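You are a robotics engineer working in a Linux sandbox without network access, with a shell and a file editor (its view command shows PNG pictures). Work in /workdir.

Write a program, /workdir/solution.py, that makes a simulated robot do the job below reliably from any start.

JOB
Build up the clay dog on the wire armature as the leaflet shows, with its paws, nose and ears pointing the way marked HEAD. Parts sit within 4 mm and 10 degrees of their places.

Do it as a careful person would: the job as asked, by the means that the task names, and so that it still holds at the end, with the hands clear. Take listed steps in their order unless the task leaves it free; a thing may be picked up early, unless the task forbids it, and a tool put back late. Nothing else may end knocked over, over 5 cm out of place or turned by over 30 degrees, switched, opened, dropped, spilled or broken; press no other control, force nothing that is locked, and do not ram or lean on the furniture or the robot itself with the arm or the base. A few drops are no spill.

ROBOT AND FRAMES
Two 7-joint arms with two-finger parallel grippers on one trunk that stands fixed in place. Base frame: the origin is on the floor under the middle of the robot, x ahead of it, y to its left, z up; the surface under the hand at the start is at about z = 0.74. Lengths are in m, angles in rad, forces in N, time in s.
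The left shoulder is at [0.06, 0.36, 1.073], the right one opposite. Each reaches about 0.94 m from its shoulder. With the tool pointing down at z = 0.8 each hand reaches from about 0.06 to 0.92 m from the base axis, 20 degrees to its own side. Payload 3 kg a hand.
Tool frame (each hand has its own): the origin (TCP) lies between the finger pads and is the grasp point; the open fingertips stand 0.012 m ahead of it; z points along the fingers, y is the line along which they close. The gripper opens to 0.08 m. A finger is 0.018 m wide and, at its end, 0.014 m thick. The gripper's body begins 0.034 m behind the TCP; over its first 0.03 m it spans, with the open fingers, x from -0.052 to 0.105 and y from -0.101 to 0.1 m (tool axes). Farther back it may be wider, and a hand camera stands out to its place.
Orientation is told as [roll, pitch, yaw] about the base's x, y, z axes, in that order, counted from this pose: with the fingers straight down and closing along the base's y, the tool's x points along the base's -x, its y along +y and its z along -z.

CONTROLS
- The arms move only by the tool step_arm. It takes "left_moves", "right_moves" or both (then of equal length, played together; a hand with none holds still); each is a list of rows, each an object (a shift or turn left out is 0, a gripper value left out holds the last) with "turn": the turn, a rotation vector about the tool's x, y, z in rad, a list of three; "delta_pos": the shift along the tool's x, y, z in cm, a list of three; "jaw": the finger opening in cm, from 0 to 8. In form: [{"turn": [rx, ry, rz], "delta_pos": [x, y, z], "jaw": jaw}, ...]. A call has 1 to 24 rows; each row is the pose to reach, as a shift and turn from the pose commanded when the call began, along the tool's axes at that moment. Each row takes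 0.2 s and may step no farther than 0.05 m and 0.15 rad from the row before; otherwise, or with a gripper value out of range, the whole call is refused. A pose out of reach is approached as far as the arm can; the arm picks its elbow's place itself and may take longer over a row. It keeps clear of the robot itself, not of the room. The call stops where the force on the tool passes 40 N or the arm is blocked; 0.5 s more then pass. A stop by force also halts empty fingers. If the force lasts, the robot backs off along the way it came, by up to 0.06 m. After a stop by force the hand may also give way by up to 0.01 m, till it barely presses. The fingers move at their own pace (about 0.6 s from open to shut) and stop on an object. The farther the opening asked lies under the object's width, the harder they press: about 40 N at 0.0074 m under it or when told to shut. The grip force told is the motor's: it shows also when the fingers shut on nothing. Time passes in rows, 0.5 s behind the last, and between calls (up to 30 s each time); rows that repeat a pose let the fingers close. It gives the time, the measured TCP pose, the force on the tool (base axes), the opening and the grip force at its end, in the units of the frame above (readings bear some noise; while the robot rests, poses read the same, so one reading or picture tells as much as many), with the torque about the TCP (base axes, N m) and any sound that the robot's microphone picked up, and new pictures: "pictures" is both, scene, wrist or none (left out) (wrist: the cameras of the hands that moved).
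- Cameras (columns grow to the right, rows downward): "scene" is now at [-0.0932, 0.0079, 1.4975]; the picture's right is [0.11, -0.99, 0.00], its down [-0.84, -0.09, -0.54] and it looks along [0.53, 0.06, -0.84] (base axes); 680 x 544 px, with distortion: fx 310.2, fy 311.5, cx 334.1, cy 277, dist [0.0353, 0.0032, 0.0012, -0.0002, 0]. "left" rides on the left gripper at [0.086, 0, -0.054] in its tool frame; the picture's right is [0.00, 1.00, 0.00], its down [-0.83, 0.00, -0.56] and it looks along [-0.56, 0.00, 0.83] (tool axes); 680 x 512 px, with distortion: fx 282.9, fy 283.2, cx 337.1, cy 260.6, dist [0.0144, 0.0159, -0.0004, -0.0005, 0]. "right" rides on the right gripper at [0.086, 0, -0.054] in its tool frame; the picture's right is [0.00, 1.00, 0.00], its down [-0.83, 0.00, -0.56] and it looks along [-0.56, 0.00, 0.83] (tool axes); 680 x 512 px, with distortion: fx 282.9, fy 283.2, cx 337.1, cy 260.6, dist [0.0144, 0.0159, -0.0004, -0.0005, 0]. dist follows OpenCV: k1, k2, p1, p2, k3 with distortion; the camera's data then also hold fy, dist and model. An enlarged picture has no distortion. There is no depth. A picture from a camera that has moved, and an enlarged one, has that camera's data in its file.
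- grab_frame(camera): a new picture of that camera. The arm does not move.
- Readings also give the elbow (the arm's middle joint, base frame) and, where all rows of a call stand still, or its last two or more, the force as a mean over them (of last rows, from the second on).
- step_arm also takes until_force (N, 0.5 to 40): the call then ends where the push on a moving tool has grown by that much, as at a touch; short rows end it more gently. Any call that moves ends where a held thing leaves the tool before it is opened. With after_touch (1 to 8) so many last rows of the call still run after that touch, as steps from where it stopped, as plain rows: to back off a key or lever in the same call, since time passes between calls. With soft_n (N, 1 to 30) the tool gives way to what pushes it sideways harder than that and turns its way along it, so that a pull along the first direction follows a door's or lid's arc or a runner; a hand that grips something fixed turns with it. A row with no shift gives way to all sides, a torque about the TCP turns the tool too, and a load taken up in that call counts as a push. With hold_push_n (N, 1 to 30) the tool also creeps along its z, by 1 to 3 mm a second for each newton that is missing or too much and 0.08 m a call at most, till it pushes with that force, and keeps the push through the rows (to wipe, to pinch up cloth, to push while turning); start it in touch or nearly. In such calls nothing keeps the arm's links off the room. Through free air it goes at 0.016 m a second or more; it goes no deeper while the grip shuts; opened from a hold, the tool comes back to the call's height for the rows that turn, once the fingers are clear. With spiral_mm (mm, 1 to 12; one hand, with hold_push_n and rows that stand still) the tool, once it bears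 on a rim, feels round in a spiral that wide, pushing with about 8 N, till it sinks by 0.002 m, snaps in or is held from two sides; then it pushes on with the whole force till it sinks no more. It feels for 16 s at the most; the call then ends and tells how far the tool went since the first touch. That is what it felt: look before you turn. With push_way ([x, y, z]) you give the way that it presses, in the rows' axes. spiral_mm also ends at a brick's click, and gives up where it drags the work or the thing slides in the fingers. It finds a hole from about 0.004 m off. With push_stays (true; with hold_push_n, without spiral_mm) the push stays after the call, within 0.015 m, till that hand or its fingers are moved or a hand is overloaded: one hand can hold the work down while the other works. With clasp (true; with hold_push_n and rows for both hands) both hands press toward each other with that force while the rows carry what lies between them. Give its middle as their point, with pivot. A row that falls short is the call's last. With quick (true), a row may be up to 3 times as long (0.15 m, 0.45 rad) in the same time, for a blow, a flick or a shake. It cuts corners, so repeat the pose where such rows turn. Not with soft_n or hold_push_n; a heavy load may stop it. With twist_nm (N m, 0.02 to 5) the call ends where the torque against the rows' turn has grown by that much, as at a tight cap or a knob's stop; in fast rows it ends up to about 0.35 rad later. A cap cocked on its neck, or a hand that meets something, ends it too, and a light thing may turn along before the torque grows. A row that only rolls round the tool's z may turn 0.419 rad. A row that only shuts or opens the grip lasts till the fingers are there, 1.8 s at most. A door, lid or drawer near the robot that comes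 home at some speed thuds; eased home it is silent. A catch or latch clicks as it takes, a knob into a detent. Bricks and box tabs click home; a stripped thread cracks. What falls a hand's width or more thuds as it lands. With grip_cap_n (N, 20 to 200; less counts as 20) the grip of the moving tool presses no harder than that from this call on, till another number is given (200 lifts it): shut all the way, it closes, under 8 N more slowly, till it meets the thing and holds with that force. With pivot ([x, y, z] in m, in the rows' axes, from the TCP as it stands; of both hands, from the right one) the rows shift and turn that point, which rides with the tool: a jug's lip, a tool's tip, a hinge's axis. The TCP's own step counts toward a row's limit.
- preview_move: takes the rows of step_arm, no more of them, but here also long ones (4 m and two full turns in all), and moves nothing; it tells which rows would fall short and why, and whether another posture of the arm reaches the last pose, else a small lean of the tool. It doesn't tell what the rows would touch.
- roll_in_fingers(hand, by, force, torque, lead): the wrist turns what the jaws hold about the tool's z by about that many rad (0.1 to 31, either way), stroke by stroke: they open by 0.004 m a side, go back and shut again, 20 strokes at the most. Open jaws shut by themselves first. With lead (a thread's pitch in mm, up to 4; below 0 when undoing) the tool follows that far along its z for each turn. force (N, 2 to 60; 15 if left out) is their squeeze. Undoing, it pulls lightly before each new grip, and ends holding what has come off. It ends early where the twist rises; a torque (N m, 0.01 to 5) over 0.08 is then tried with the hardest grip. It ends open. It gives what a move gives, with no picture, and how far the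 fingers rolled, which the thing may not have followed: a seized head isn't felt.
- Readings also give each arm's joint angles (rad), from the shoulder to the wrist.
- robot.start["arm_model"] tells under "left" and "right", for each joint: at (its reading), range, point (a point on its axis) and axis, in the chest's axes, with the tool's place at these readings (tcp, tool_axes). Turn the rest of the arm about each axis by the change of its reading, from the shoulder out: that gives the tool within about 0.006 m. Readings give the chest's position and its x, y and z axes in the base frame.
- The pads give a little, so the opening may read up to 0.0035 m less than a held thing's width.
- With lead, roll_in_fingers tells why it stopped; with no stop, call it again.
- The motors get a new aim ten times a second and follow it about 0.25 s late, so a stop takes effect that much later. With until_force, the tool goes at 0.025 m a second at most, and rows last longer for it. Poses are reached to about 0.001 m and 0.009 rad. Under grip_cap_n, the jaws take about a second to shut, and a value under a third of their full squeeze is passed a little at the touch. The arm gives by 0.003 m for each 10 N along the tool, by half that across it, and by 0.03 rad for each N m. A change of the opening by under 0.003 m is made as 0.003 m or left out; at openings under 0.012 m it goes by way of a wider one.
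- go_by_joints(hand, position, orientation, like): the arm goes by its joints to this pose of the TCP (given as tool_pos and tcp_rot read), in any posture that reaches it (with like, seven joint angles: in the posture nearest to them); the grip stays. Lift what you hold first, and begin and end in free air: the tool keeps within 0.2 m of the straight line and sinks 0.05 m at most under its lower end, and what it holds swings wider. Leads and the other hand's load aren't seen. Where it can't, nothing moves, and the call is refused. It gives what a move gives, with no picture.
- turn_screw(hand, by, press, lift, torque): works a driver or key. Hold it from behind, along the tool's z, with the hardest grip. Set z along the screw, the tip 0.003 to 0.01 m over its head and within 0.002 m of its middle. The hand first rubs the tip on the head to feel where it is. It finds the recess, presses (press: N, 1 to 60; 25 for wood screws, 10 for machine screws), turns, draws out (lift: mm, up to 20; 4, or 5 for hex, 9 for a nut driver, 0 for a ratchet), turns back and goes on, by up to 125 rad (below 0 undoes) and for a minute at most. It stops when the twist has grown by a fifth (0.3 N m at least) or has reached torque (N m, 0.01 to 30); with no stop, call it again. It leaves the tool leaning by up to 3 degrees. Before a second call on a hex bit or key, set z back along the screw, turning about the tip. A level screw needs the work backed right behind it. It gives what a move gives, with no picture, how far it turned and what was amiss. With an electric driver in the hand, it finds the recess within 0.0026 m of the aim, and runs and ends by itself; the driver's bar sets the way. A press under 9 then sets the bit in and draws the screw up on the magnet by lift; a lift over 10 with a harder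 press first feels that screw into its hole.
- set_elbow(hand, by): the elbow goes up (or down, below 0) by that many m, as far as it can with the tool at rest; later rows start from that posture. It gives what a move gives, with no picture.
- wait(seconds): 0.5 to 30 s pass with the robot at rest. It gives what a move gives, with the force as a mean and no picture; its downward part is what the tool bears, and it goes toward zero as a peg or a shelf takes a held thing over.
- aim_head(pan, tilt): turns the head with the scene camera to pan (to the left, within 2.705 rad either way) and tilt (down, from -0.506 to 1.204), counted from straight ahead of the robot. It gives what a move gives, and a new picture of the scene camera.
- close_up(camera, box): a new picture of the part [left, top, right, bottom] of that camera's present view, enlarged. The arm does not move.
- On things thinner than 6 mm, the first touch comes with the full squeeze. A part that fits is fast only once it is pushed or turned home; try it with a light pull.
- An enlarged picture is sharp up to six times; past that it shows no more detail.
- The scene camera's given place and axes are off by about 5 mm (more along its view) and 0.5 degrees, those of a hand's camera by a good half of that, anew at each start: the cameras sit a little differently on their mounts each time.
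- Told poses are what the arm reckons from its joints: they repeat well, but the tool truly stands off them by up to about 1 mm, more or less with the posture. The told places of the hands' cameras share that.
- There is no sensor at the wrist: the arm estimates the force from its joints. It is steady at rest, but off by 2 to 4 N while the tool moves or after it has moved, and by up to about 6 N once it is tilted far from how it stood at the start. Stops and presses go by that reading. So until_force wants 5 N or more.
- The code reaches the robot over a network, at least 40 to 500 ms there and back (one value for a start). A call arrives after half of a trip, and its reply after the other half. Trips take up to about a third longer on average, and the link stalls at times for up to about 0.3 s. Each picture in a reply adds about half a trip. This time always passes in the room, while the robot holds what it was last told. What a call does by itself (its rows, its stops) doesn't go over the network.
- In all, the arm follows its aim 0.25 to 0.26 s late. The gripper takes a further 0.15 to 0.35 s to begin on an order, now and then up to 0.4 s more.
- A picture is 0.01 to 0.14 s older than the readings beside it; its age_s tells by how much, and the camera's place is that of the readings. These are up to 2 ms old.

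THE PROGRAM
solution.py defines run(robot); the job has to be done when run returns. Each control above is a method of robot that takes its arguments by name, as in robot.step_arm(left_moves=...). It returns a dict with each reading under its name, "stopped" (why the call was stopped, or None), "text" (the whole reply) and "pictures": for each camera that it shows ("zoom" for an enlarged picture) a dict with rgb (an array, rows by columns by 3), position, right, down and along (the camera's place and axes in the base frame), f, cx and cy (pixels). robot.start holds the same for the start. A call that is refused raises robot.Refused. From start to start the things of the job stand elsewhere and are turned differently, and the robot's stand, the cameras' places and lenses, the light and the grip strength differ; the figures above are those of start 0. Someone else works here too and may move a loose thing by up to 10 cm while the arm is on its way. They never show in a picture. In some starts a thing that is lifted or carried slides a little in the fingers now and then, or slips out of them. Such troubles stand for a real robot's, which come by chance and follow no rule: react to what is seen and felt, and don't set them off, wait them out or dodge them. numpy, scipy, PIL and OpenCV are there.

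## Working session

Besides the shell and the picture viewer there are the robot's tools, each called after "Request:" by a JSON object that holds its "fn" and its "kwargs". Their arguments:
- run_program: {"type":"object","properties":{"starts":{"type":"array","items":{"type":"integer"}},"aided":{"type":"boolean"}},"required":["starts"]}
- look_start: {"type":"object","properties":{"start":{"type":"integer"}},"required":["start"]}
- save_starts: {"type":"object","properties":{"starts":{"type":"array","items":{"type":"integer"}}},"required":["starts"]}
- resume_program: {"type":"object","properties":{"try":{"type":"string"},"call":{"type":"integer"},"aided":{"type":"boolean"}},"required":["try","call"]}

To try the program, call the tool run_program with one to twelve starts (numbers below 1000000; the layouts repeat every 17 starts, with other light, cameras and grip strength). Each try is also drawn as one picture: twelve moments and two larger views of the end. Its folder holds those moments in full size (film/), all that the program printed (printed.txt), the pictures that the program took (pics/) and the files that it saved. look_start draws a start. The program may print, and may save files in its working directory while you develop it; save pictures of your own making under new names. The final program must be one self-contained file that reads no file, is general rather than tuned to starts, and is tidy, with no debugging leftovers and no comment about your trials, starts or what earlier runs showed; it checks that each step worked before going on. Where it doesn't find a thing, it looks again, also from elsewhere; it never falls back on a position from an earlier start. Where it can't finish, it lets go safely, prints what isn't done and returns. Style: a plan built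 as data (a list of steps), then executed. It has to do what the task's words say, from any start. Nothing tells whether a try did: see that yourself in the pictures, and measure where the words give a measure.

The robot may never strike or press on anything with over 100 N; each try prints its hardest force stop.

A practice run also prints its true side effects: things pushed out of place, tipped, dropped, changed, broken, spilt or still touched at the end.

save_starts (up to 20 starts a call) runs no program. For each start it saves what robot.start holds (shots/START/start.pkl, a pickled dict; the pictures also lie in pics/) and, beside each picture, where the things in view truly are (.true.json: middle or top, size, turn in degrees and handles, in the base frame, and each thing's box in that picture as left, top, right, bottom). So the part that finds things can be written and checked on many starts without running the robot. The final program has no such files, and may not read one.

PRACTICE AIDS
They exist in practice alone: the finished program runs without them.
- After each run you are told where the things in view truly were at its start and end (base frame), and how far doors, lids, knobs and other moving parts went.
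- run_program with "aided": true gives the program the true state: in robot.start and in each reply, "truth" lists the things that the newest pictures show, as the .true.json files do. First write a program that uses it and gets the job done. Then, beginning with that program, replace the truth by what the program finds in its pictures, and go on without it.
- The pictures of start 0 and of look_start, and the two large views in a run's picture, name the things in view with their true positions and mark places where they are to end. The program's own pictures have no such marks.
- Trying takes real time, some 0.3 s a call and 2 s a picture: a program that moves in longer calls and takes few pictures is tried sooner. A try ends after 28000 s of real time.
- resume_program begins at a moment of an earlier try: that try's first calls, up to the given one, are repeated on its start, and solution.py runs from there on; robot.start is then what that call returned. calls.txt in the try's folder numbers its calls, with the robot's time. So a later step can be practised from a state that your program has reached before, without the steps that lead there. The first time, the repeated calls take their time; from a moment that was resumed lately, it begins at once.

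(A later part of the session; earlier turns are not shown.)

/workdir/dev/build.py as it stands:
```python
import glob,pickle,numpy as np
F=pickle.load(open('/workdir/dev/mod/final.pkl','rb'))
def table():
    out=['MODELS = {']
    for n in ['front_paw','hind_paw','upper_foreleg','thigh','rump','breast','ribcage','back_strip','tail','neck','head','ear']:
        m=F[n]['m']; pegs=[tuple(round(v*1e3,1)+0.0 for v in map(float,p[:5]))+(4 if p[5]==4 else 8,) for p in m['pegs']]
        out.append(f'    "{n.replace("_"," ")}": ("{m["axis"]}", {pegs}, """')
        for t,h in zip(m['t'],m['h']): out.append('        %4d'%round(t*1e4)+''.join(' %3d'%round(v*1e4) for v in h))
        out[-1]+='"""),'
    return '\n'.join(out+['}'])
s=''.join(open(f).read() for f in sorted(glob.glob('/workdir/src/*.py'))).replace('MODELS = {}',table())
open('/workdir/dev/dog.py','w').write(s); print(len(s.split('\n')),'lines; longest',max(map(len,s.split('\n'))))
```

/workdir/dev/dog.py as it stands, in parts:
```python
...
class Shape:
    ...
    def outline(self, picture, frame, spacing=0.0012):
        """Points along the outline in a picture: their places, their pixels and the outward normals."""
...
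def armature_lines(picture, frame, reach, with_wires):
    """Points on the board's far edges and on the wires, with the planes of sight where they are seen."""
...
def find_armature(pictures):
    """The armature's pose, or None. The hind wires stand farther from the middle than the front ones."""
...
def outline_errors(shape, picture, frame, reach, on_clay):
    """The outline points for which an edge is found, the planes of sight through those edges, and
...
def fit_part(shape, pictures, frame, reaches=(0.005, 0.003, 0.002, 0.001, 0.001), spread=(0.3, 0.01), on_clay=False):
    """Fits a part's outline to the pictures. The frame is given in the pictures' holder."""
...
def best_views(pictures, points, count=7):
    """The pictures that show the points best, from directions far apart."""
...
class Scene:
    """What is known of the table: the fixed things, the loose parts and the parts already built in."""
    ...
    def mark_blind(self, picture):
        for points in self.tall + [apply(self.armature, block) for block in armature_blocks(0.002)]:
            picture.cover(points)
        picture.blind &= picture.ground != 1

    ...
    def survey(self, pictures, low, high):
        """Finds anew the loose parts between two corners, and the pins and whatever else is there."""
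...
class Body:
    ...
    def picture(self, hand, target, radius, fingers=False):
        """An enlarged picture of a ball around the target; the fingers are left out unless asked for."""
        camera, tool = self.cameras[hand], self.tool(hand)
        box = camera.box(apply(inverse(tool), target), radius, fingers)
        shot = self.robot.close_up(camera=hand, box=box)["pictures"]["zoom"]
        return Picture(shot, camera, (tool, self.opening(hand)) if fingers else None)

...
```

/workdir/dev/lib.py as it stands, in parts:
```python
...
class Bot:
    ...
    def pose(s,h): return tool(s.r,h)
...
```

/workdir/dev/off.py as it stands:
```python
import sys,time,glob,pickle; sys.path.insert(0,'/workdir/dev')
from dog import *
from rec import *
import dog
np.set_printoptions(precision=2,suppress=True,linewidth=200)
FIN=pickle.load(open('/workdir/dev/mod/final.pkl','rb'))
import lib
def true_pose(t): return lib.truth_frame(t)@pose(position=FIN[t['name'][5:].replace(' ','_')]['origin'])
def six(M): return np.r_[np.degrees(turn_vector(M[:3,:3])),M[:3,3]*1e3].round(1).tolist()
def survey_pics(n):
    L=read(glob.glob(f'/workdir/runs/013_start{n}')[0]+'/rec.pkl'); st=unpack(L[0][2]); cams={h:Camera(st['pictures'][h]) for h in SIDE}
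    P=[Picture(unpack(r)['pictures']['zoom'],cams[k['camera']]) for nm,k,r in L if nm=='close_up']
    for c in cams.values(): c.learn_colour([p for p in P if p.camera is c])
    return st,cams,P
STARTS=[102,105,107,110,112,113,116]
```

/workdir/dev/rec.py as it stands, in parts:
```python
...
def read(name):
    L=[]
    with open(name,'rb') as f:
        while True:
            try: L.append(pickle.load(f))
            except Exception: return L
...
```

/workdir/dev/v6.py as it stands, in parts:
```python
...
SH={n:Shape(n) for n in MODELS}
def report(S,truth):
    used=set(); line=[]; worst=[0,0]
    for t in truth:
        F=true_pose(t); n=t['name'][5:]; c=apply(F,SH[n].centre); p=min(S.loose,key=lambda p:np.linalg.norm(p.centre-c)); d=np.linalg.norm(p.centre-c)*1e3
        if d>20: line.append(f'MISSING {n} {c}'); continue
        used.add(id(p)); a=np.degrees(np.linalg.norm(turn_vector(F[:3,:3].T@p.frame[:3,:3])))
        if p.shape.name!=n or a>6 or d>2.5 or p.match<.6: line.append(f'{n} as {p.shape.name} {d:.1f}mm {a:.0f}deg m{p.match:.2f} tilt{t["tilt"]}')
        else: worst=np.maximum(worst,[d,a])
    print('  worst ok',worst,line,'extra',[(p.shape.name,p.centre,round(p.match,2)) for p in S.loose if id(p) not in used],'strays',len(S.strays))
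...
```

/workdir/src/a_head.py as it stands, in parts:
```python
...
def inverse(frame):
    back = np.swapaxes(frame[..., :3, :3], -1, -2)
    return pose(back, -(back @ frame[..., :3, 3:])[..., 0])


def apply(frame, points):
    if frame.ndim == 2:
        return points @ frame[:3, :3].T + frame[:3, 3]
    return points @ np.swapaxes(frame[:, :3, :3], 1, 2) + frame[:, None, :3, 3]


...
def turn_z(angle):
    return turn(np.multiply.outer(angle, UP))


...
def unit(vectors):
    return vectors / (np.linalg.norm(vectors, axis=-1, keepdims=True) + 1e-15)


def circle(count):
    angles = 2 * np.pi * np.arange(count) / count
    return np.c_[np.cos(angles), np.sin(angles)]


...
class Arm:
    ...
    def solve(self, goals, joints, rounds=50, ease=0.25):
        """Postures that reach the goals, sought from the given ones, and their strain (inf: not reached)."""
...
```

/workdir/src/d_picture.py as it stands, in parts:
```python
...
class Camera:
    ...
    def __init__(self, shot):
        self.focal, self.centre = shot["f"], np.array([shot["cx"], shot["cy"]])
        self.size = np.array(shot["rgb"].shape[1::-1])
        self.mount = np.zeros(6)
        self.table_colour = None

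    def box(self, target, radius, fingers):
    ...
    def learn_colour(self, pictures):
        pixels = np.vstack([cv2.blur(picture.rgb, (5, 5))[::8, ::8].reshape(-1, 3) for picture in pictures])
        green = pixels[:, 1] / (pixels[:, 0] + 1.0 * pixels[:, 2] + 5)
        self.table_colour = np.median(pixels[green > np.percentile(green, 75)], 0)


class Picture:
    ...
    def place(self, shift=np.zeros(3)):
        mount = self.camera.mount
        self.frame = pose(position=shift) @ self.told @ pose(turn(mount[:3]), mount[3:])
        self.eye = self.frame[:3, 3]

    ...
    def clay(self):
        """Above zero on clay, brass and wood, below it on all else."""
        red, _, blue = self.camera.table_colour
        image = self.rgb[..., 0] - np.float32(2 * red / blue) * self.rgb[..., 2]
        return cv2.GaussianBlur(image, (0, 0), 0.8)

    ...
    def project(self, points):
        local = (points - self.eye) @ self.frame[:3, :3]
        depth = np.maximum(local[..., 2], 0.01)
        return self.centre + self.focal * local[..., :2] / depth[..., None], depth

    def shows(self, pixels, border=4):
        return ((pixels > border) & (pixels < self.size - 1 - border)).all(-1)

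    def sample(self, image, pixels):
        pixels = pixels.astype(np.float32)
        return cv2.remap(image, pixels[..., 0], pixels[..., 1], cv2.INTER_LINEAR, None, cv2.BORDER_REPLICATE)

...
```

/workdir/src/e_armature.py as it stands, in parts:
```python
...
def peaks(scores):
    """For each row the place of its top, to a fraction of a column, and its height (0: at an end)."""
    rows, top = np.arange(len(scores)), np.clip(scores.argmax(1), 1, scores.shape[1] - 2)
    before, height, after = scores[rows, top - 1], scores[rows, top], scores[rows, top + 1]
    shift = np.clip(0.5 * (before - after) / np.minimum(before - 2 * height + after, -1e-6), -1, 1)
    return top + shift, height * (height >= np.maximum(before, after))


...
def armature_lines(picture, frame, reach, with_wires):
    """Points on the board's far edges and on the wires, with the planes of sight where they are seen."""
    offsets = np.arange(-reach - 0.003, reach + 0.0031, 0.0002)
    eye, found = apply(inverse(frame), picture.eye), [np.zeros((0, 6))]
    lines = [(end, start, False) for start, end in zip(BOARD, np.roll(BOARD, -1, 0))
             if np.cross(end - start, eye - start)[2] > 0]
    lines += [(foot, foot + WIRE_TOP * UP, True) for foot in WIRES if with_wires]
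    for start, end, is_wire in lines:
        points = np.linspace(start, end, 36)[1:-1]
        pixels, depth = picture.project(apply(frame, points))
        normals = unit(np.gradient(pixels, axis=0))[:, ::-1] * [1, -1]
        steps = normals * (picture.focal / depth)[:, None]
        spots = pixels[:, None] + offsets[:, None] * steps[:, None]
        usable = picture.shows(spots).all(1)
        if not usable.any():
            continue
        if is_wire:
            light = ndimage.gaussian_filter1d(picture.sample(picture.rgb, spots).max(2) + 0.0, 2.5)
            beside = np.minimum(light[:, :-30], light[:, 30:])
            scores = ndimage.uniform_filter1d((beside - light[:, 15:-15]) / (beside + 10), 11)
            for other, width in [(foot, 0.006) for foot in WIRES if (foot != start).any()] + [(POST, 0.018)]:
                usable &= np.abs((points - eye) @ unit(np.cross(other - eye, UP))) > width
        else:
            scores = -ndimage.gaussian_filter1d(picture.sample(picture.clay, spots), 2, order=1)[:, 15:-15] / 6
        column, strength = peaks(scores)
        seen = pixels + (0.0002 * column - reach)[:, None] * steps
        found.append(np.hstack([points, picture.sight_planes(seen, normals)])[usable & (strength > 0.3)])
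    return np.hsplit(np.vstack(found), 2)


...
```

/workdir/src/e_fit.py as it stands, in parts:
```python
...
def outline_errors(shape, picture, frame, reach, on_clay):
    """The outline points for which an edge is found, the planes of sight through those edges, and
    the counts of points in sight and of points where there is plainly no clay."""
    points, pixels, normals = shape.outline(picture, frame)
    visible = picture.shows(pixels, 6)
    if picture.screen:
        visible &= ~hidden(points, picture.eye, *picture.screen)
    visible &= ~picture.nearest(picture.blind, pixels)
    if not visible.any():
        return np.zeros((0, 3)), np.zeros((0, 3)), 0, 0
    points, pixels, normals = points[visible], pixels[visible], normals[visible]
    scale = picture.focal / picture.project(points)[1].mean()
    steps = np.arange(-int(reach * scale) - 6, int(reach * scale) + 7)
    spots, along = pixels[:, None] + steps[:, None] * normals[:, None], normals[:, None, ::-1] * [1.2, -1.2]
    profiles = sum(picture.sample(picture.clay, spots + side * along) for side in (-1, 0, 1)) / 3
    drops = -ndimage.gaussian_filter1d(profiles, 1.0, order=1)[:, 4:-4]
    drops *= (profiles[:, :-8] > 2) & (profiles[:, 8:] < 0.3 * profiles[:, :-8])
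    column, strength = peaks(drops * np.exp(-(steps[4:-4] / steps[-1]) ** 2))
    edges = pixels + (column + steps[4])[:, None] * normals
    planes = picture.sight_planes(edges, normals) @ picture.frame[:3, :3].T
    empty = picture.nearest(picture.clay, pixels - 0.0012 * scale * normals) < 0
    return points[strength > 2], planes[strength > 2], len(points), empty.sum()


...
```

```bash
cd /workdir/dev; cat > v7.py <<'E'
from v6 import *
def overlay(parts,views,X,half=.05,size=220):
    row=[]
    for p in views:
        u,d=p.project(X); k=size/2/(half*p.focal/d); M=np.array([[k,0,size/2-k*u[0]],[0,k,size/2-k*u[1]]]); im=cv2.warpAffine(p.rgb,M,(size,size),flags=cv2.INTER_CUBIC); im=(255*(im/255)**.7).astype(np.uint8)
        for (s,F),col in zip(parts,[(0,255,255),(255,0,255)]):
            for q in s.outline(p,p.holder@F)[1]: cv2.circle(im,tuple(((q-u)*k+size/2).round().astype(int).tolist()),0,col,-1)
        row.append(im)
    return np.hstack(row+[np.zeros((size,size,3),np.uint8)]*(7-len(row)))
if __name__=='__main__':
  st,cams,P=survey_pics(int(sys.argv[1])); A=find_armature(P); S=Scene(P,A,SH); R=[]
  for p in P: S.mark_blind(p)
  for t in st['truth']:
    if t['tilt']>1: continue
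    s=SH[t['name'][5:]]; F=true_pose(t); V=best_views(P,apply(F,s.skin)); q=fit_part(s,V,F); print(s.name,len(V),six(pose(position=-F[:3,3])@q.frame@pose(F[:3,:3].T)),round(q.match,2))
    if len(R)<6: R.append(overlay([(s,F),(s,q.frame)],V,apply(F,s.centre),s.radius*1.2,280))
  cv2.imwrite('/workdir/v/a.png',np.vstack(R)[...,::-1])
E
python3 v7.py 102; sed -n '/def truth_frame/,+5p' lib.py
```

```text
front paw 7 [-0.2, 0.8, -0.7, -0.8, -1.2, -2.5] 0.67
front paw 7 [0.0, 0.4, -1.3, -0.3, -0.6, -2.9] 0.7
hind paw 7 [-0.1, 0.6, -1.3, -0.0, -1.0, -2.4] 0.76
hind paw 7 [-0.1, 0.2, -2.0, 0.5, -1.1, -2.8] 0.69
upper foreleg 7 [0.1, 1.0, 3.4, -0.6, 0.3, -2.3] 0.75
upper foreleg 7 [0.6, 0.6, -0.1, -0.9, 0.3, -2.3] 0.72
thigh 7 [-1.1, 0.7, -0.8, 0.3, -0.1, -2.1] 0.58
thigh 7 [-0.2, 1.1, -0.2, -2.1, 0.3, -1.9] 0.63
breast 7 [0.0, 0.1, 0.6, -2.0, -1.0, -2.8] 0.57
rump 7 [-0.7, 0.3, -0.9, -1.0, -0.2, -1.5] 0.57
back strip 7 [2.6, -5.7, 0.2, -0.8, 0.2, -2.5] 0.39
tail 7 [-1.2, 0.3, -4.6, 0.1, -0.4, -1.9] 0.74
ear 7 [3.2, 1.5, -9.9, -0.3, 0.5, -2.3] 0.51
def truth_frame(t): return T(Rz(np.radians(t['yaw']+180)),np.array(t['centre'])-[0,0,t['size'][2]/2])
```

View /workdir/v/a.png

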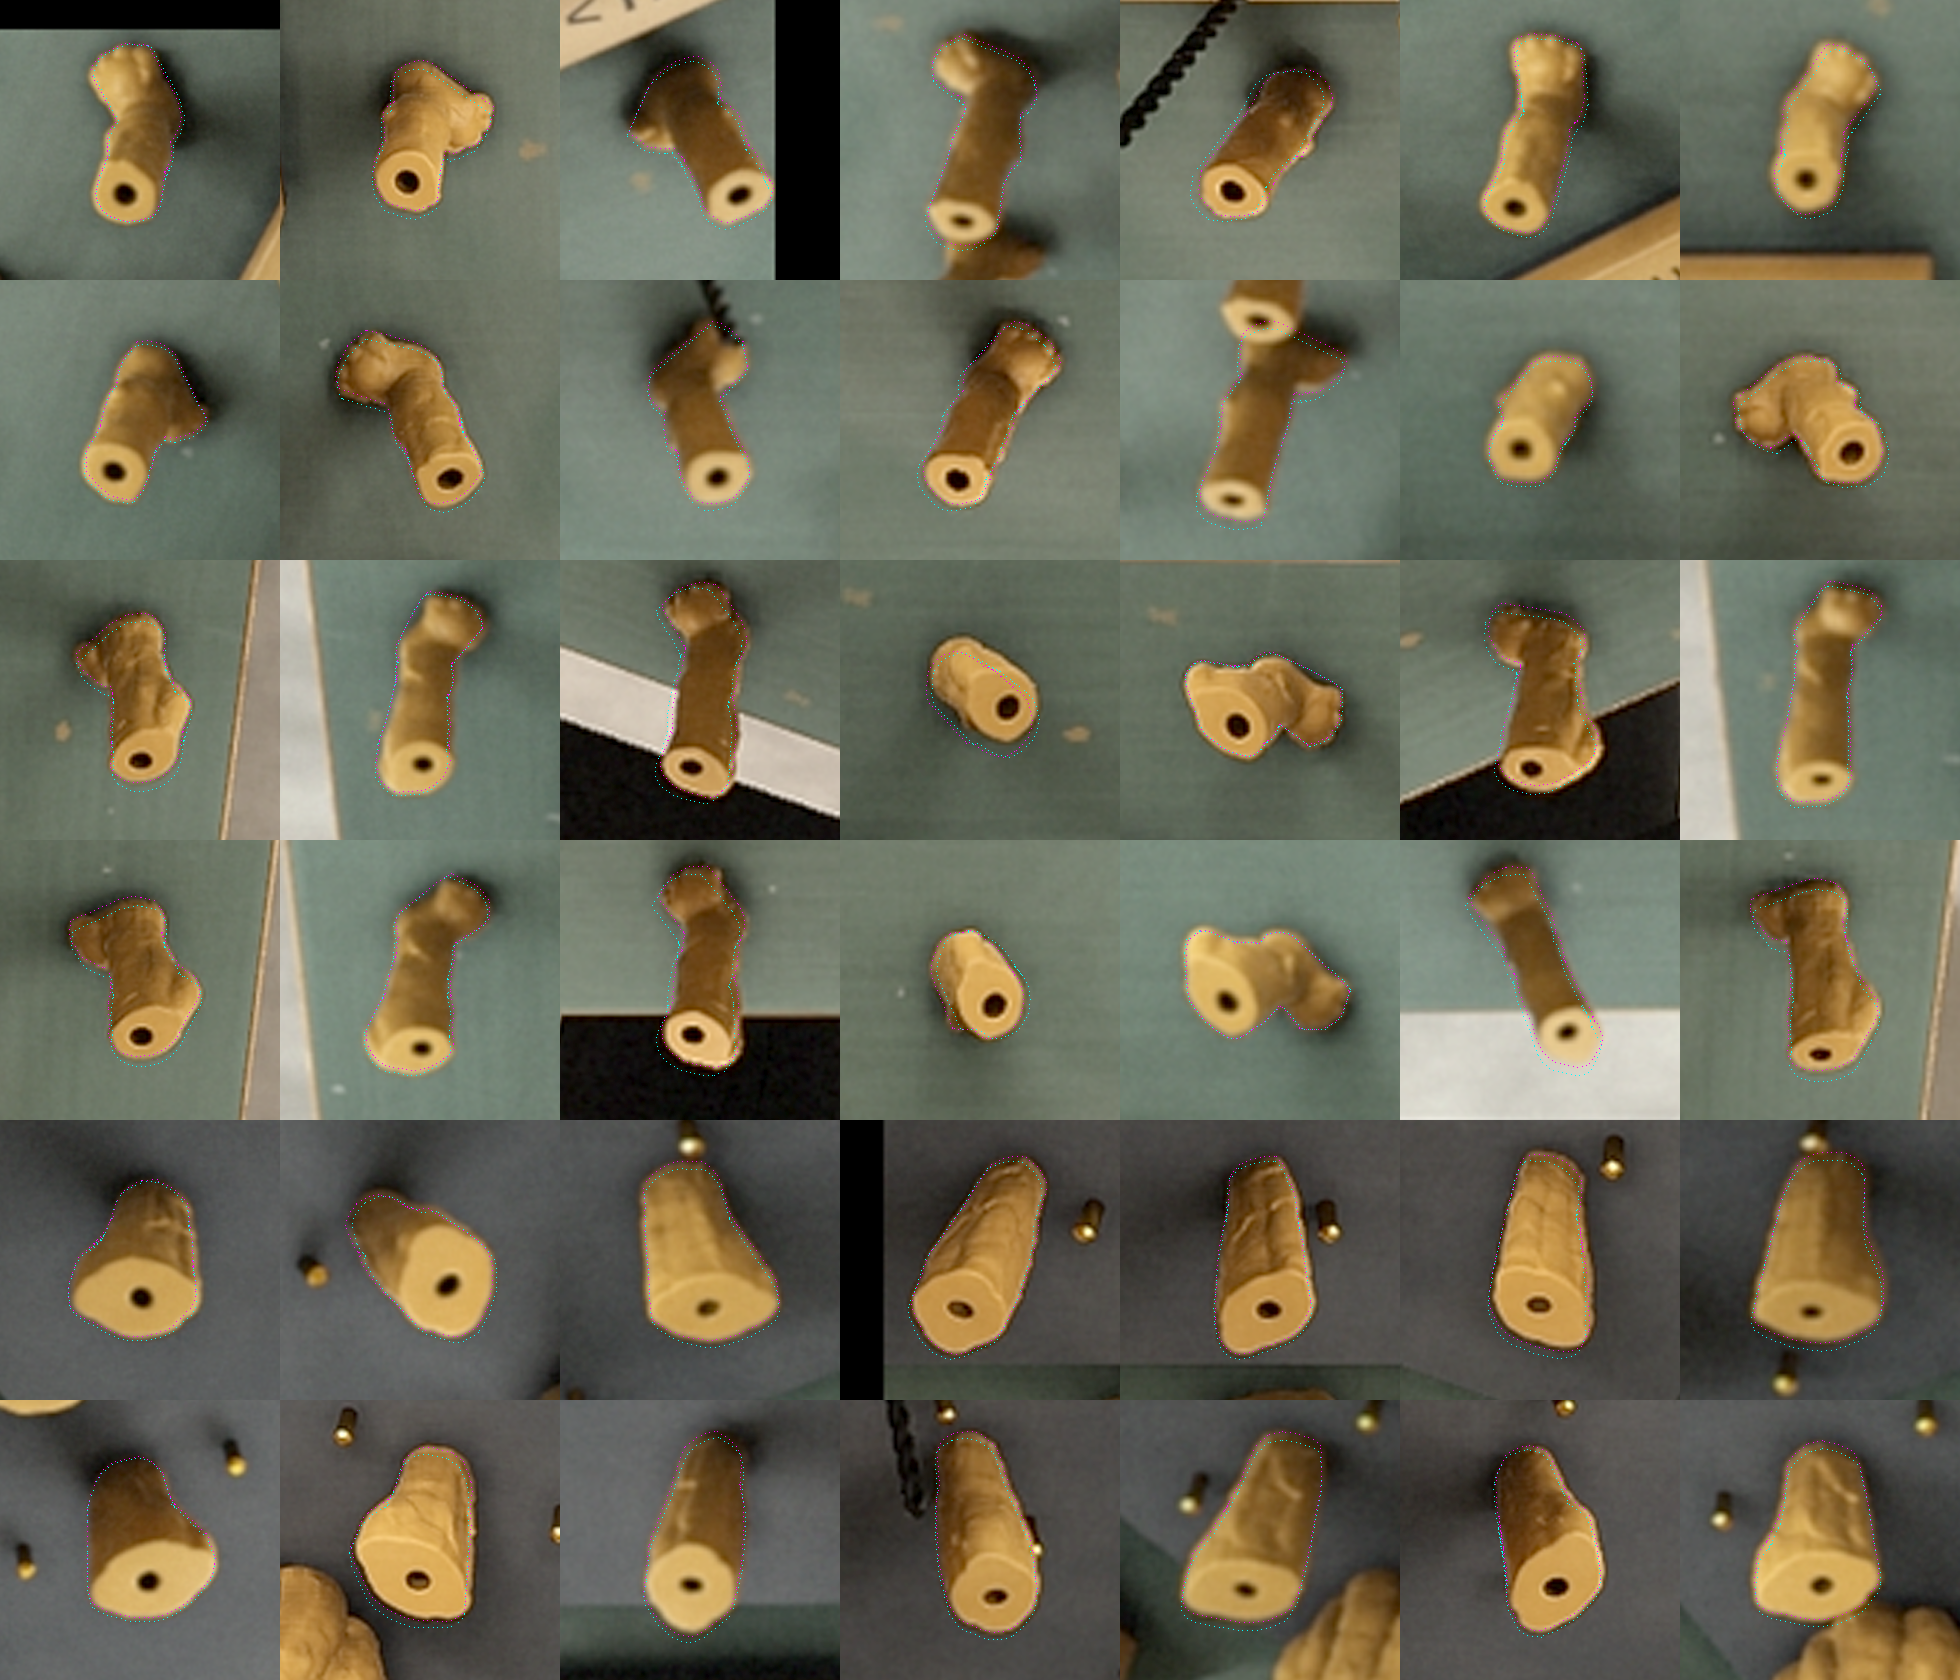

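```bash
cd /workdir/dev; cat > v8.py <<'E'
from v6 import *
for n in STARTS[:5]:
  st,cams,P=survey_pics(n); A=find_armature(P); S=Scene(P,A,SH); C=list(cams.values())
  for p in P: S.mark_blind(p)
  TR=[(SH[t['name'][5:]],true_pose(t)) for t in st['truth'] if t['tilt']<1]
  x=np.r_[C[0].mount,C[1].mount,np.zeros(3*len(P)+1)]; sp=np.r_[np.tile(np.repeat([.005,.003],3),2),[.0005]*3*len(P),.01]
  for reach in (.004,.003,.002,.0015,.0015):
    H=np.diag(sp**-2.); g=x/sp**2; R=[]
    for i,p in enumerate(P):
      for s,F in TR:
        if not p.shows(p.project(F[:3,3])[0]): continue
        pts,pl,_,_=outline_errors(s,p,F,reach,False); loc=apply(inverse(p.frame),pts); pc=pl@p.frame[:3,:3]; e=(loc*pc).sum(1)+x[-1]; J=np.zeros((len(e),len(x))); m=6*C.index(p.camera)
        J[:,m:m+6]=-np.c_[np.cross(loc,pc),pc]; J[:,12+3*i:15+3*i]=-pl; J[:,-1]=1; W=J.T/(1+(3*e/reach)**2)/.002**2; H+=W@J; g+=W@e; R.append(e)
    x-=np.linalg.solve(H,g)
    for k,c in enumerate(C): c.mount=x[6*k:6*k+6].copy()
    for i,p in enumerate(P): p.place(x[12+3*i:15+3*i])
  print(n,'mounts',x[:12]*1e3,'edge bias %.2f'%(x[-1]*1e3),'med %.2f'%(np.median(abs(np.concatenate(R)))*1e3),'shift sd',x[12:-1].reshape(-1,3).std(0)*1e3)
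  A0=pose(turn_z(np.pi/2),np.r_[np.round(A[:2,3]/.05)*.05,.768]); J=[];E=[]
  for p in P:
    pts,pc=armature_lines(p,A0,.004,False); e=(apply(inverse(p.frame)@A0,pts)*pc).sum(1); N=pc@p.frame[:3,:3].T@A0[:3,:3]
    J.append(np.c_[N,N[:,0]*np.sign(pts[:,0])*(abs(pts[:,0])>.1249),N[:,1]*np.sign(pts[:,1])*(abs(pts[:,1])>.0549)]); E.append(e)
  J=np.vstack(J);E=np.concatenate(E); w=np.ones(len(E))
  for k in range(8): y=-np.linalg.solve((J.T*w)@J,J.T@(w*E)); r=E+J@y; w=1/(1+(r/.0004)**2)
  print('    board dx dy dz dlen dwid',y*1e3,'med %.2f'%(np.median(abs(r))*1e3),'mean raw %.2f'%(np.median(E)*1e3))
E
python3 v8.py
```

```text
102 mounts [ 1.61 -0.53  4.35 -1.92  1.01 -4.78 -4.05  0.25 -2.   -2.79 -2.   -1.  ] edge bias 0.09 med 0.45 shift sd [0.4  0.33 0.25]
    board dx dy dz dlen dwid [-0.03  1.87  0.28  0.89 -0.25] med 0.64 mean raw -0.82
105 mounts [-3.32  3.95  2.44 -1.39  0.07 -1.11 -5.08  3.99 -4.2  -1.33  0.36  1.22] edge bias 0.09 med 0.37 shift sd [0.45 0.29 0.22]
    board dx dy dz dlen dwid [-0.17 -0.12  0.31  0.92  1.35] med 0.39 mean raw -1.06
107 mounts [ 1.17 -2.03 -0.39 -0.37 -3.91  1.41 -0.91  1.72  0.06  2.24 -0.62 -4.37] edge bias 0.08 med 0.41 shift sd [0.46 0.31 0.29]
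    board dx dy dz dlen dwid [-0.1  -0.45  0.62  0.91  1.62] med 0.57 mean raw -1.35
110 mounts [-2.66 -0.78 -3.3  -3.63 -1.42  2.18 -3.16 -2.8   0.19  0.18  1.36  4.62] edge bias 0.06 med 0.39 shift sd [0.31 0.5  0.3 ]
    board dx dy dz dlen dwid [0.68 0.37 0.45 0.82 1.3 ] med 0.35 mean raw -1.03
112 mounts [ 5.6  -1.17  2.94  3.56  1.44  0.53 -3.13 -5.88 -0.74 -2.13 -4.66 -0.76] edge bias 0.08 med 0.41 shift sd [0.35 0.31 0.21]
    board dx dy dz dlen dwid [-0.29  0.48  1.5  -0.09  0.6 ] med 0.46 mean raw -0.86
```

```bash
cd /workdir/dev; cat >> v8.py <<'E'
c=[(p,k) for p in P for k in apply(A0,BOARD) if p.shows(p.project(k)[0],30)]; c.sort(key=lambda a:-a[0].focal/a[0].project(a[1])[1]); T=[]
for p,X in c[:18]:
    u,d=p.project(X); size=320; k=size/2/(.022*p.focal/d); M=np.array([[k,0,size/2-k*u[0]],[0,k,size/2-k*u[1]]]); im=cv2.warpAffine(p.rgb,M,(size,size),flags=cv2.INTER_CUBIC); im=(255*(im/255)**.7).astype(np.uint8)
    for z,col in((0,(0,255,255)),(-.028,(255,0,255))):
      for a,b in zip(BOARD,np.roll(BOARD,1,0)):
        for q in p.project(apply(A0,np.linspace(a,b,150)+z*UP))[0]: cv2.circle(im,tuple(((q-u)*k+size/2).round().astype(int).tolist()),1,col,-1)
    T.append(im)
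cv2.imwrite('/workdir/v/a.png',np.vstack([np.hstack(T[i:i+6]) for i in (0,6,12)])[...,::-1])
E
sed -i 's/for n in STARTS\[:5\]/for n in STARTS[3:4]/' v8.py; python3 v8.py
```

```text
110 mounts [-2.66 -0.78 -3.3  -3.63 -1.42  2.18 -3.16 -2.8   0.19  0.18  1.36  4.62] edge bias 0.06 med 0.39 shift sd [0.31 0.5  0.3 ]
    board dx dy dz dlen dwid [0.68 0.37 0.45 0.82 1.3 ] med 0.35 mean raw -1.03
```

View /workdir/v/a.png

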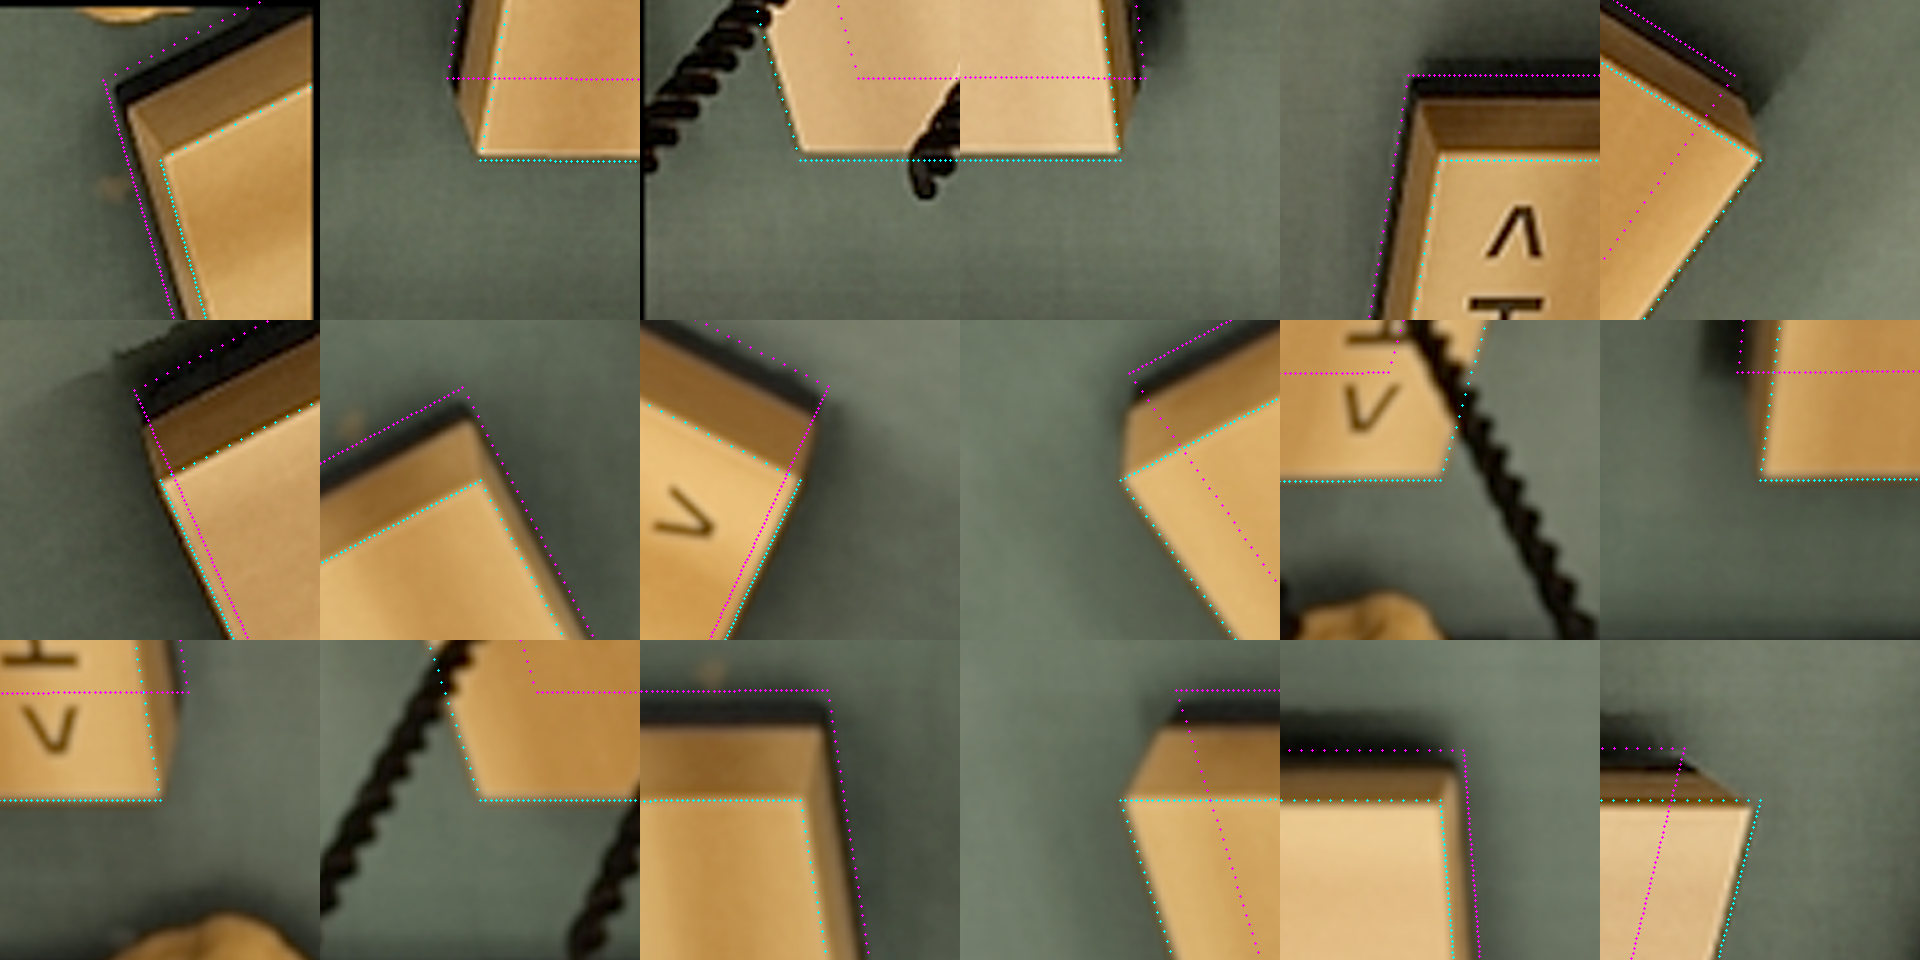

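```bash
cd /workdir/dev; cat >> v8.py <<'E'
k=0
for p in P:
    eye=apply(inverse(A0),p.eye)
    for a,b in zip(BOARD,np.roll(BOARD,-1,0)):
        if np.cross(b-a,eye-a)[2]<=0: continue
        u,d=p.project(apply(A0,np.linspace(b,a,36)[1:-1]))
        if not p.shows(u,20).all() or k>5: continue
        nr=unit(np.gradient(u,axis=0))[:,::-1]*[1,-1]; sp=u[:,None]+np.arange(-5,7)[:,None]*nr[:,None]; k+=1
        print('%.2f mm/px'%(d.mean()/p.focal*1e3),np.median(p.sample(p.clay,sp),0).round(),np.median(p.sample(p.rgb,sp)[...,0],0))
E
python3 v8.py
```

```text
110 mounts [-2.66 -0.78 -3.3  -3.63 -1.42  2.18 -3.16 -2.8   0.19  0.18  1.36  4.62] edge bias 0.06 med 0.39 shift sd [0.31 0.5  0.3 ]
    board dx dy dz dlen dwid [0.68 0.37 0.45 0.82 1.3 ] med 0.35 mean raw -1.03
1.21 mm/px [ 51.  42.  30.  12.  -3. -16. -33. -52. -63. -67. -70. -76.] [196.  202.5 209.5 207.  175.  114.   75.   68.   68.5  70.5  72.   76.5]
1.14 mm/px [ 59.  58.  53.  43.  27.  11.  -5. -26. -43. -51. -53. -54.] [196.5 198.5 198.  198.5 186.5 142.   89.   64.   58.   55.5  56.   56.5]
0.94 mm/px [ 42.  33.  23.   8.  -3. -16. -33. -51. -61. -64. -66. -69.] [191.  196.  199.  190.5 148.   92.   67.   64.   64.5  65.5  68.   70.5]
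0.81 mm/px [ 50.  44.  36.  24.  13.   5.  -9. -27. -40. -45. -47. -47.] [193.  196.  199.5 197.5 171.  111.   64.   51.   49.   50.   51.   50.5]
0.88 mm/px [ 57.  56.  52.  41.  26.  12.  -4. -24. -38. -42. -43. -43.] [180.5 180.  179.5 178.  162.  118.5  70.5  52.5  49.   47.5  47.   46.5]
0.71 mm/px [ 55.  54.  47.  34.  21.   8.  -6. -24. -35. -39. -41. -42.] [180.5 180.5 181.  177.5 150.5  98.5  60.   48.5  46.   45.   46.   47.5]
```

```bash
cd /workdir && python3 - <<'E'
s=open('src/e_armature.py').read()
s=s.replace("scores = -ndimage.gaussian_filter1d(picture.sample(picture.clay, spots), 2, order=1)[:, 15:-15] / 6","scores = -ndimage.gaussian_filter1d(picture.sample(picture.rgb, spots)[..., 0] / 6, 3, order=1)[:, 15:-15]")
open('src/e_armature.py','w').write(s)
s=open('src/e_fit.py').read()
a=s.index("    profiles = sum("); b=s.index("    column, strength = peaks(drops")
s=s[:a]+'''    red, _, blue = np.moveaxis(sum(picture.sample(picture.rgb, spots + side * along) / 3 for side in (-1, 0, 1)), 2, 0)
    drops, clay = -ndimage.gaussian_filter1d(red - KAPPA * blue, SIG, order=1)[:, 4:-4], picture.sample(picture.clay, spots)
    drops *= (clay[:, :-8] > 2) & (clay[:, 8:] < 0.3 * clay[:, :-8])
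'''+s[b:]+"KAPPA=1;SIG=1\n"
open('src/e_fit.py','w').write(s)
E
python3 dev/build.py; cd dev; cat > v9.py <<'E'
from v6 import *
for n in STARTS[:5]:
  st,cams,P=survey_pics(n); A=find_armature(P); S=Scene(P,A,SH)
  for p in P: S.mark_blind(p)
  out=''
  for dog.KAPPA,dog.SIG in [(0,1),(.5,1),(1,1),(1,1.5),(1.5,1.5),(2.2,1.3)]:
    R=[]
    for t in st['truth']:
      if t['tilt']>1: continue
      s=SH[t['name'][5:]]; F=true_pose(t); V=best_views(P,apply(F,s.skin)); q=fit_part(s,V,F); R.append(six(pose(position=-F[:3,3])@q.frame@pose(F[:3,:3].T))+[q.match])
    R=np.array(R); out+=' | %.1f %.1f dz%.1f xy%.1f yaw%.1f m%.2f'%(dog.KAPPA,dog.SIG,R[:,5].mean(),np.median(np.hypot(R[:,3],R[:,4])),np.median(abs(R[:,2])),R[:,6].mean())
  print(n,out)
E
python3 v9.py
```

```text
1090 lines; longest 127
102  | 0.0 1.0 dz0.7 xy0.6 yaw0.9 m0.61 | 0.5 1.0 dz0.7 xy0.6 yaw0.8 m0.68 | 1.0 1.0 dz0.7 xy0.6 yaw0.6 m0.77 | 1.0 1.5 dz0.7 xy0.7 yaw0.7 m0.76 | 1.5 1.5 dz0.6 xy0.6 yaw0.7 m0.79 | 2.2 1.3 dz0.4 xy0.7 yaw1.2 m0.63
105  | 0.0 1.0 dz0.6 xy0.7 yaw0.6 m0.61 | 0.5 1.0 dz0.6 xy0.7 yaw0.6 m0.69 | 1.0 1.0 dz0.6 xy0.7 yaw0.6 m0.81 | 1.0 1.5 dz0.6 xy0.7 yaw0.5 m0.79 | 1.5 1.5 dz0.6 xy0.7 yaw0.5 m0.85 | 2.2 1.3 dz0.6 xy0.7 yaw0.7 m0.77
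107  | 0.0 1.0 dz0.8 xy0.7 yaw0.8 m0.64 | 0.5 1.0 dz0.7 xy0.7 yaw0.7 m0.70 | 1.0 1.0 dz0.6 xy0.7 yaw0.8 m0.75 | 1.0 1.5 dz0.7 xy0.7 yaw0.7 m0.75 | 1.5 1.5 dz0.6 xy0.8 yaw0.6 m0.77 | 2.2 1.3 dz0.4 xy0.8 yaw0.9 m0.64
110  | 0.0 1.0 dz0.6 xy0.7 yaw0.9 m0.57 | 0.5 1.0 dz0.7 xy0.8 yaw0.8 m0.66 | 1.0 1.0 dz0.6 xy0.8 yaw0.5 m0.76 | 1.0 1.5 dz0.6 xy0.8 yaw0.6 m0.75 | 1.5 1.5 dz0.6 xy0.8 yaw0.4 m0.79 | 2.2 1.3 dz0.5 xy0.9 yaw0.5 m0.71
112  | 0.0 1.0 dz0.7 xy0.9 yaw0.8 m0.59 | 0.5 1.0 dz0.8 xy0.9 yaw0.8 m0.67 | 1.0 1.0 dz0.7 xy0.9 yaw0.6 m0.79 | 1.0 1.5 dz0.8 xy0.9 yaw0.5 m0.78 | 1.5 1.5 dz0.7 xy0.9 yaw0.4 m0.83 | 2.2 1.3 dz0.8 xy0.9 yaw0.5 m0.75
```

```bash
cd /workdir && python3 - <<'E'
s=open('src/e_fit.py').read()
s=s.replace("KAPPA=1;SIG=1\n","").replace("red - KAPPA * blue, SIG,","red - 1.2 * picture.camera.redness * blue, 1.4,").replace("strength > 2","strength > 1.5")
open('src/e_fit.py','w').write(s)
s=open('src/d_picture.py').read()
s=s.replace("        self.table_colour = None\n","        self.table_colour = self.redness = None\n").replace("np.percentile(green, 75)], 0)\n","np.percentile(green, 75)], 0)\n        self.redness = float(self.table_colour[0] / self.table_colour[2])\n")
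s=s.replace('''        red, _, blue = self.camera.table_colour
        image = self.rgb[..., 0] - np.float32(2 * red / blue) * self.rgb[..., 2]
        return cv2.GaussianBlur(image, (0, 0), 0.8)''','''        red, _, blue = cv2.split(self.rgb.astype(np.float32))
        return cv2.GaussianBlur(red - 1.8 * self.camera.redness * blue, (0, 0), 0.8)''')
open('src/d_picture.py','w').write(s)
s=open('dev/v6.py').read()
s=s.replace("        if p.shape.name!=n or a>6","        if t['tilt']>1: a=abs(np.degrees(np.arccos(p.frame[2,2]))-t['tilt']); d=0\n        if p.shape.name!=n or a>6").replace("if d>20","if d>25")
open('dev/v6.py','w').write(s)
E
python3 dev/build.py; cd dev; export OMP_NUM_THREADS=1 OPENBLAS_NUM_THREADS=1; (python3 v6.py 110 112 113 116 > /tmp/o2 &  sleep 1; python3 v6.py 102 105 107; wait; cat /tmp/o2)
```

```text
1089 lines; longest 147
102 16 0.8 7.8
  worst ok [2.26 2.86] ['MISSING thigh [ 0.46 -0.4   0.77]'] extra [('ear', array([0.38, 0.35, 0.75]), np.float64(0.84))] strays 1192
105 17 0.8 7.4
  worst ok [1.37 2.32] [] extra [('ear', array([0.38, 0.22, 0.75]), np.float64(0.83))] strays 338
107 15 0.7 8.0
  worst ok [1.35 5.87] ['MISSING upper foreleg [0.56 0.51 0.77]', 'MISSING thigh [ 0.39 -0.21  0.75]'] extra [('ear', array([0.46, 0.18, 0.75]), np.float64(0.87))] strays 2448
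110 17 0.7 7.8
  worst ok [2.13 2.48] [] extra [('ear', array([0.28, 0.21, 0.75]), np.float64(0.9))] strays 58
112 17 0.8 7.5
  worst ok [1.84 2.55] [] extra [('ear', array([0.5 , 0.38, 0.76]), np.float64(0.87))] strays 153
113 16 0.7 9.6
  worst ok [2.44 2.73] ['MISSING thigh [ 0.64 -0.36  0.76]', 'ear as ear 1.1mm 8deg m0.93 tilt0'] extra [('ear', array([0.78, 0.37, 0.75]), np.float64(0.62))] strays 11595
116 17 0.7 6.8
  worst ok [2.05 4.77] [] extra [('ear', array([0.4 , 0.42, 0.76]), np.float64(0.91))] strays 59
```

```bash
cd /workdir/dev; cat > v10.py <<'E'
from v7 import *
R=[]
orig=dog.recognise
def rec(lump,pictures,shapes,ground):
    p=orig(lump,pictures,shapes,ground)
    if p is None and len(lump)>100:
        V=best_views(pictures,lump); c=lump.mean(0); print('  unknown',len(lump),c,np.ptp(lump,axis=0),len(V),sum(q.shows(q.project(c)[0]) for q in pictures))
        V=V or [q for q in pictures if q.shows(q.project(c)[0])][:7]
        if V: R.append(overlay([],V,c,.06,220))
    return p
dog.recognise=rec
for n in (102,107,113):
    st,cams,P=survey_pics(n); A=find_armature(P); S=Scene(P,A,SH); print(n); S.survey(P,AREA[0]+.03,AREA[1]-.03)
cv2.imwrite('/workdir/v/a.png',np.vstack(R[:8])[...,::-1])
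E
python3 v10.py
```

```text
102
  unknown 1143 [ 0.46 -0.4   0.77] [0.03 0.03 0.06] 7 15
107
  unknown 1356 [ 0.39 -0.21  0.75] [0.05 0.04 0.03] 7 17
  unknown 986 [0.56 0.51 0.77] [0.03 0.03 0.06] 7 9
113
  unknown 9463 [0.89 0.18 0.77] [0.11 0.13 0.09] 1 3
  unknown 1346 [ 0.63 -0.36  0.76] [0.04 0.05 0.05] 7 14
  unknown 438 [0.9  0.32 0.76] [0.04 0.06 0.05] 2 3
  unknown 130 [0.87 0.26 0.82] [0.01 0.03 0.02] 3 3
  unknown 105 [0.94 0.22 0.75] [0.02 0.02 0.01] 3 3
```

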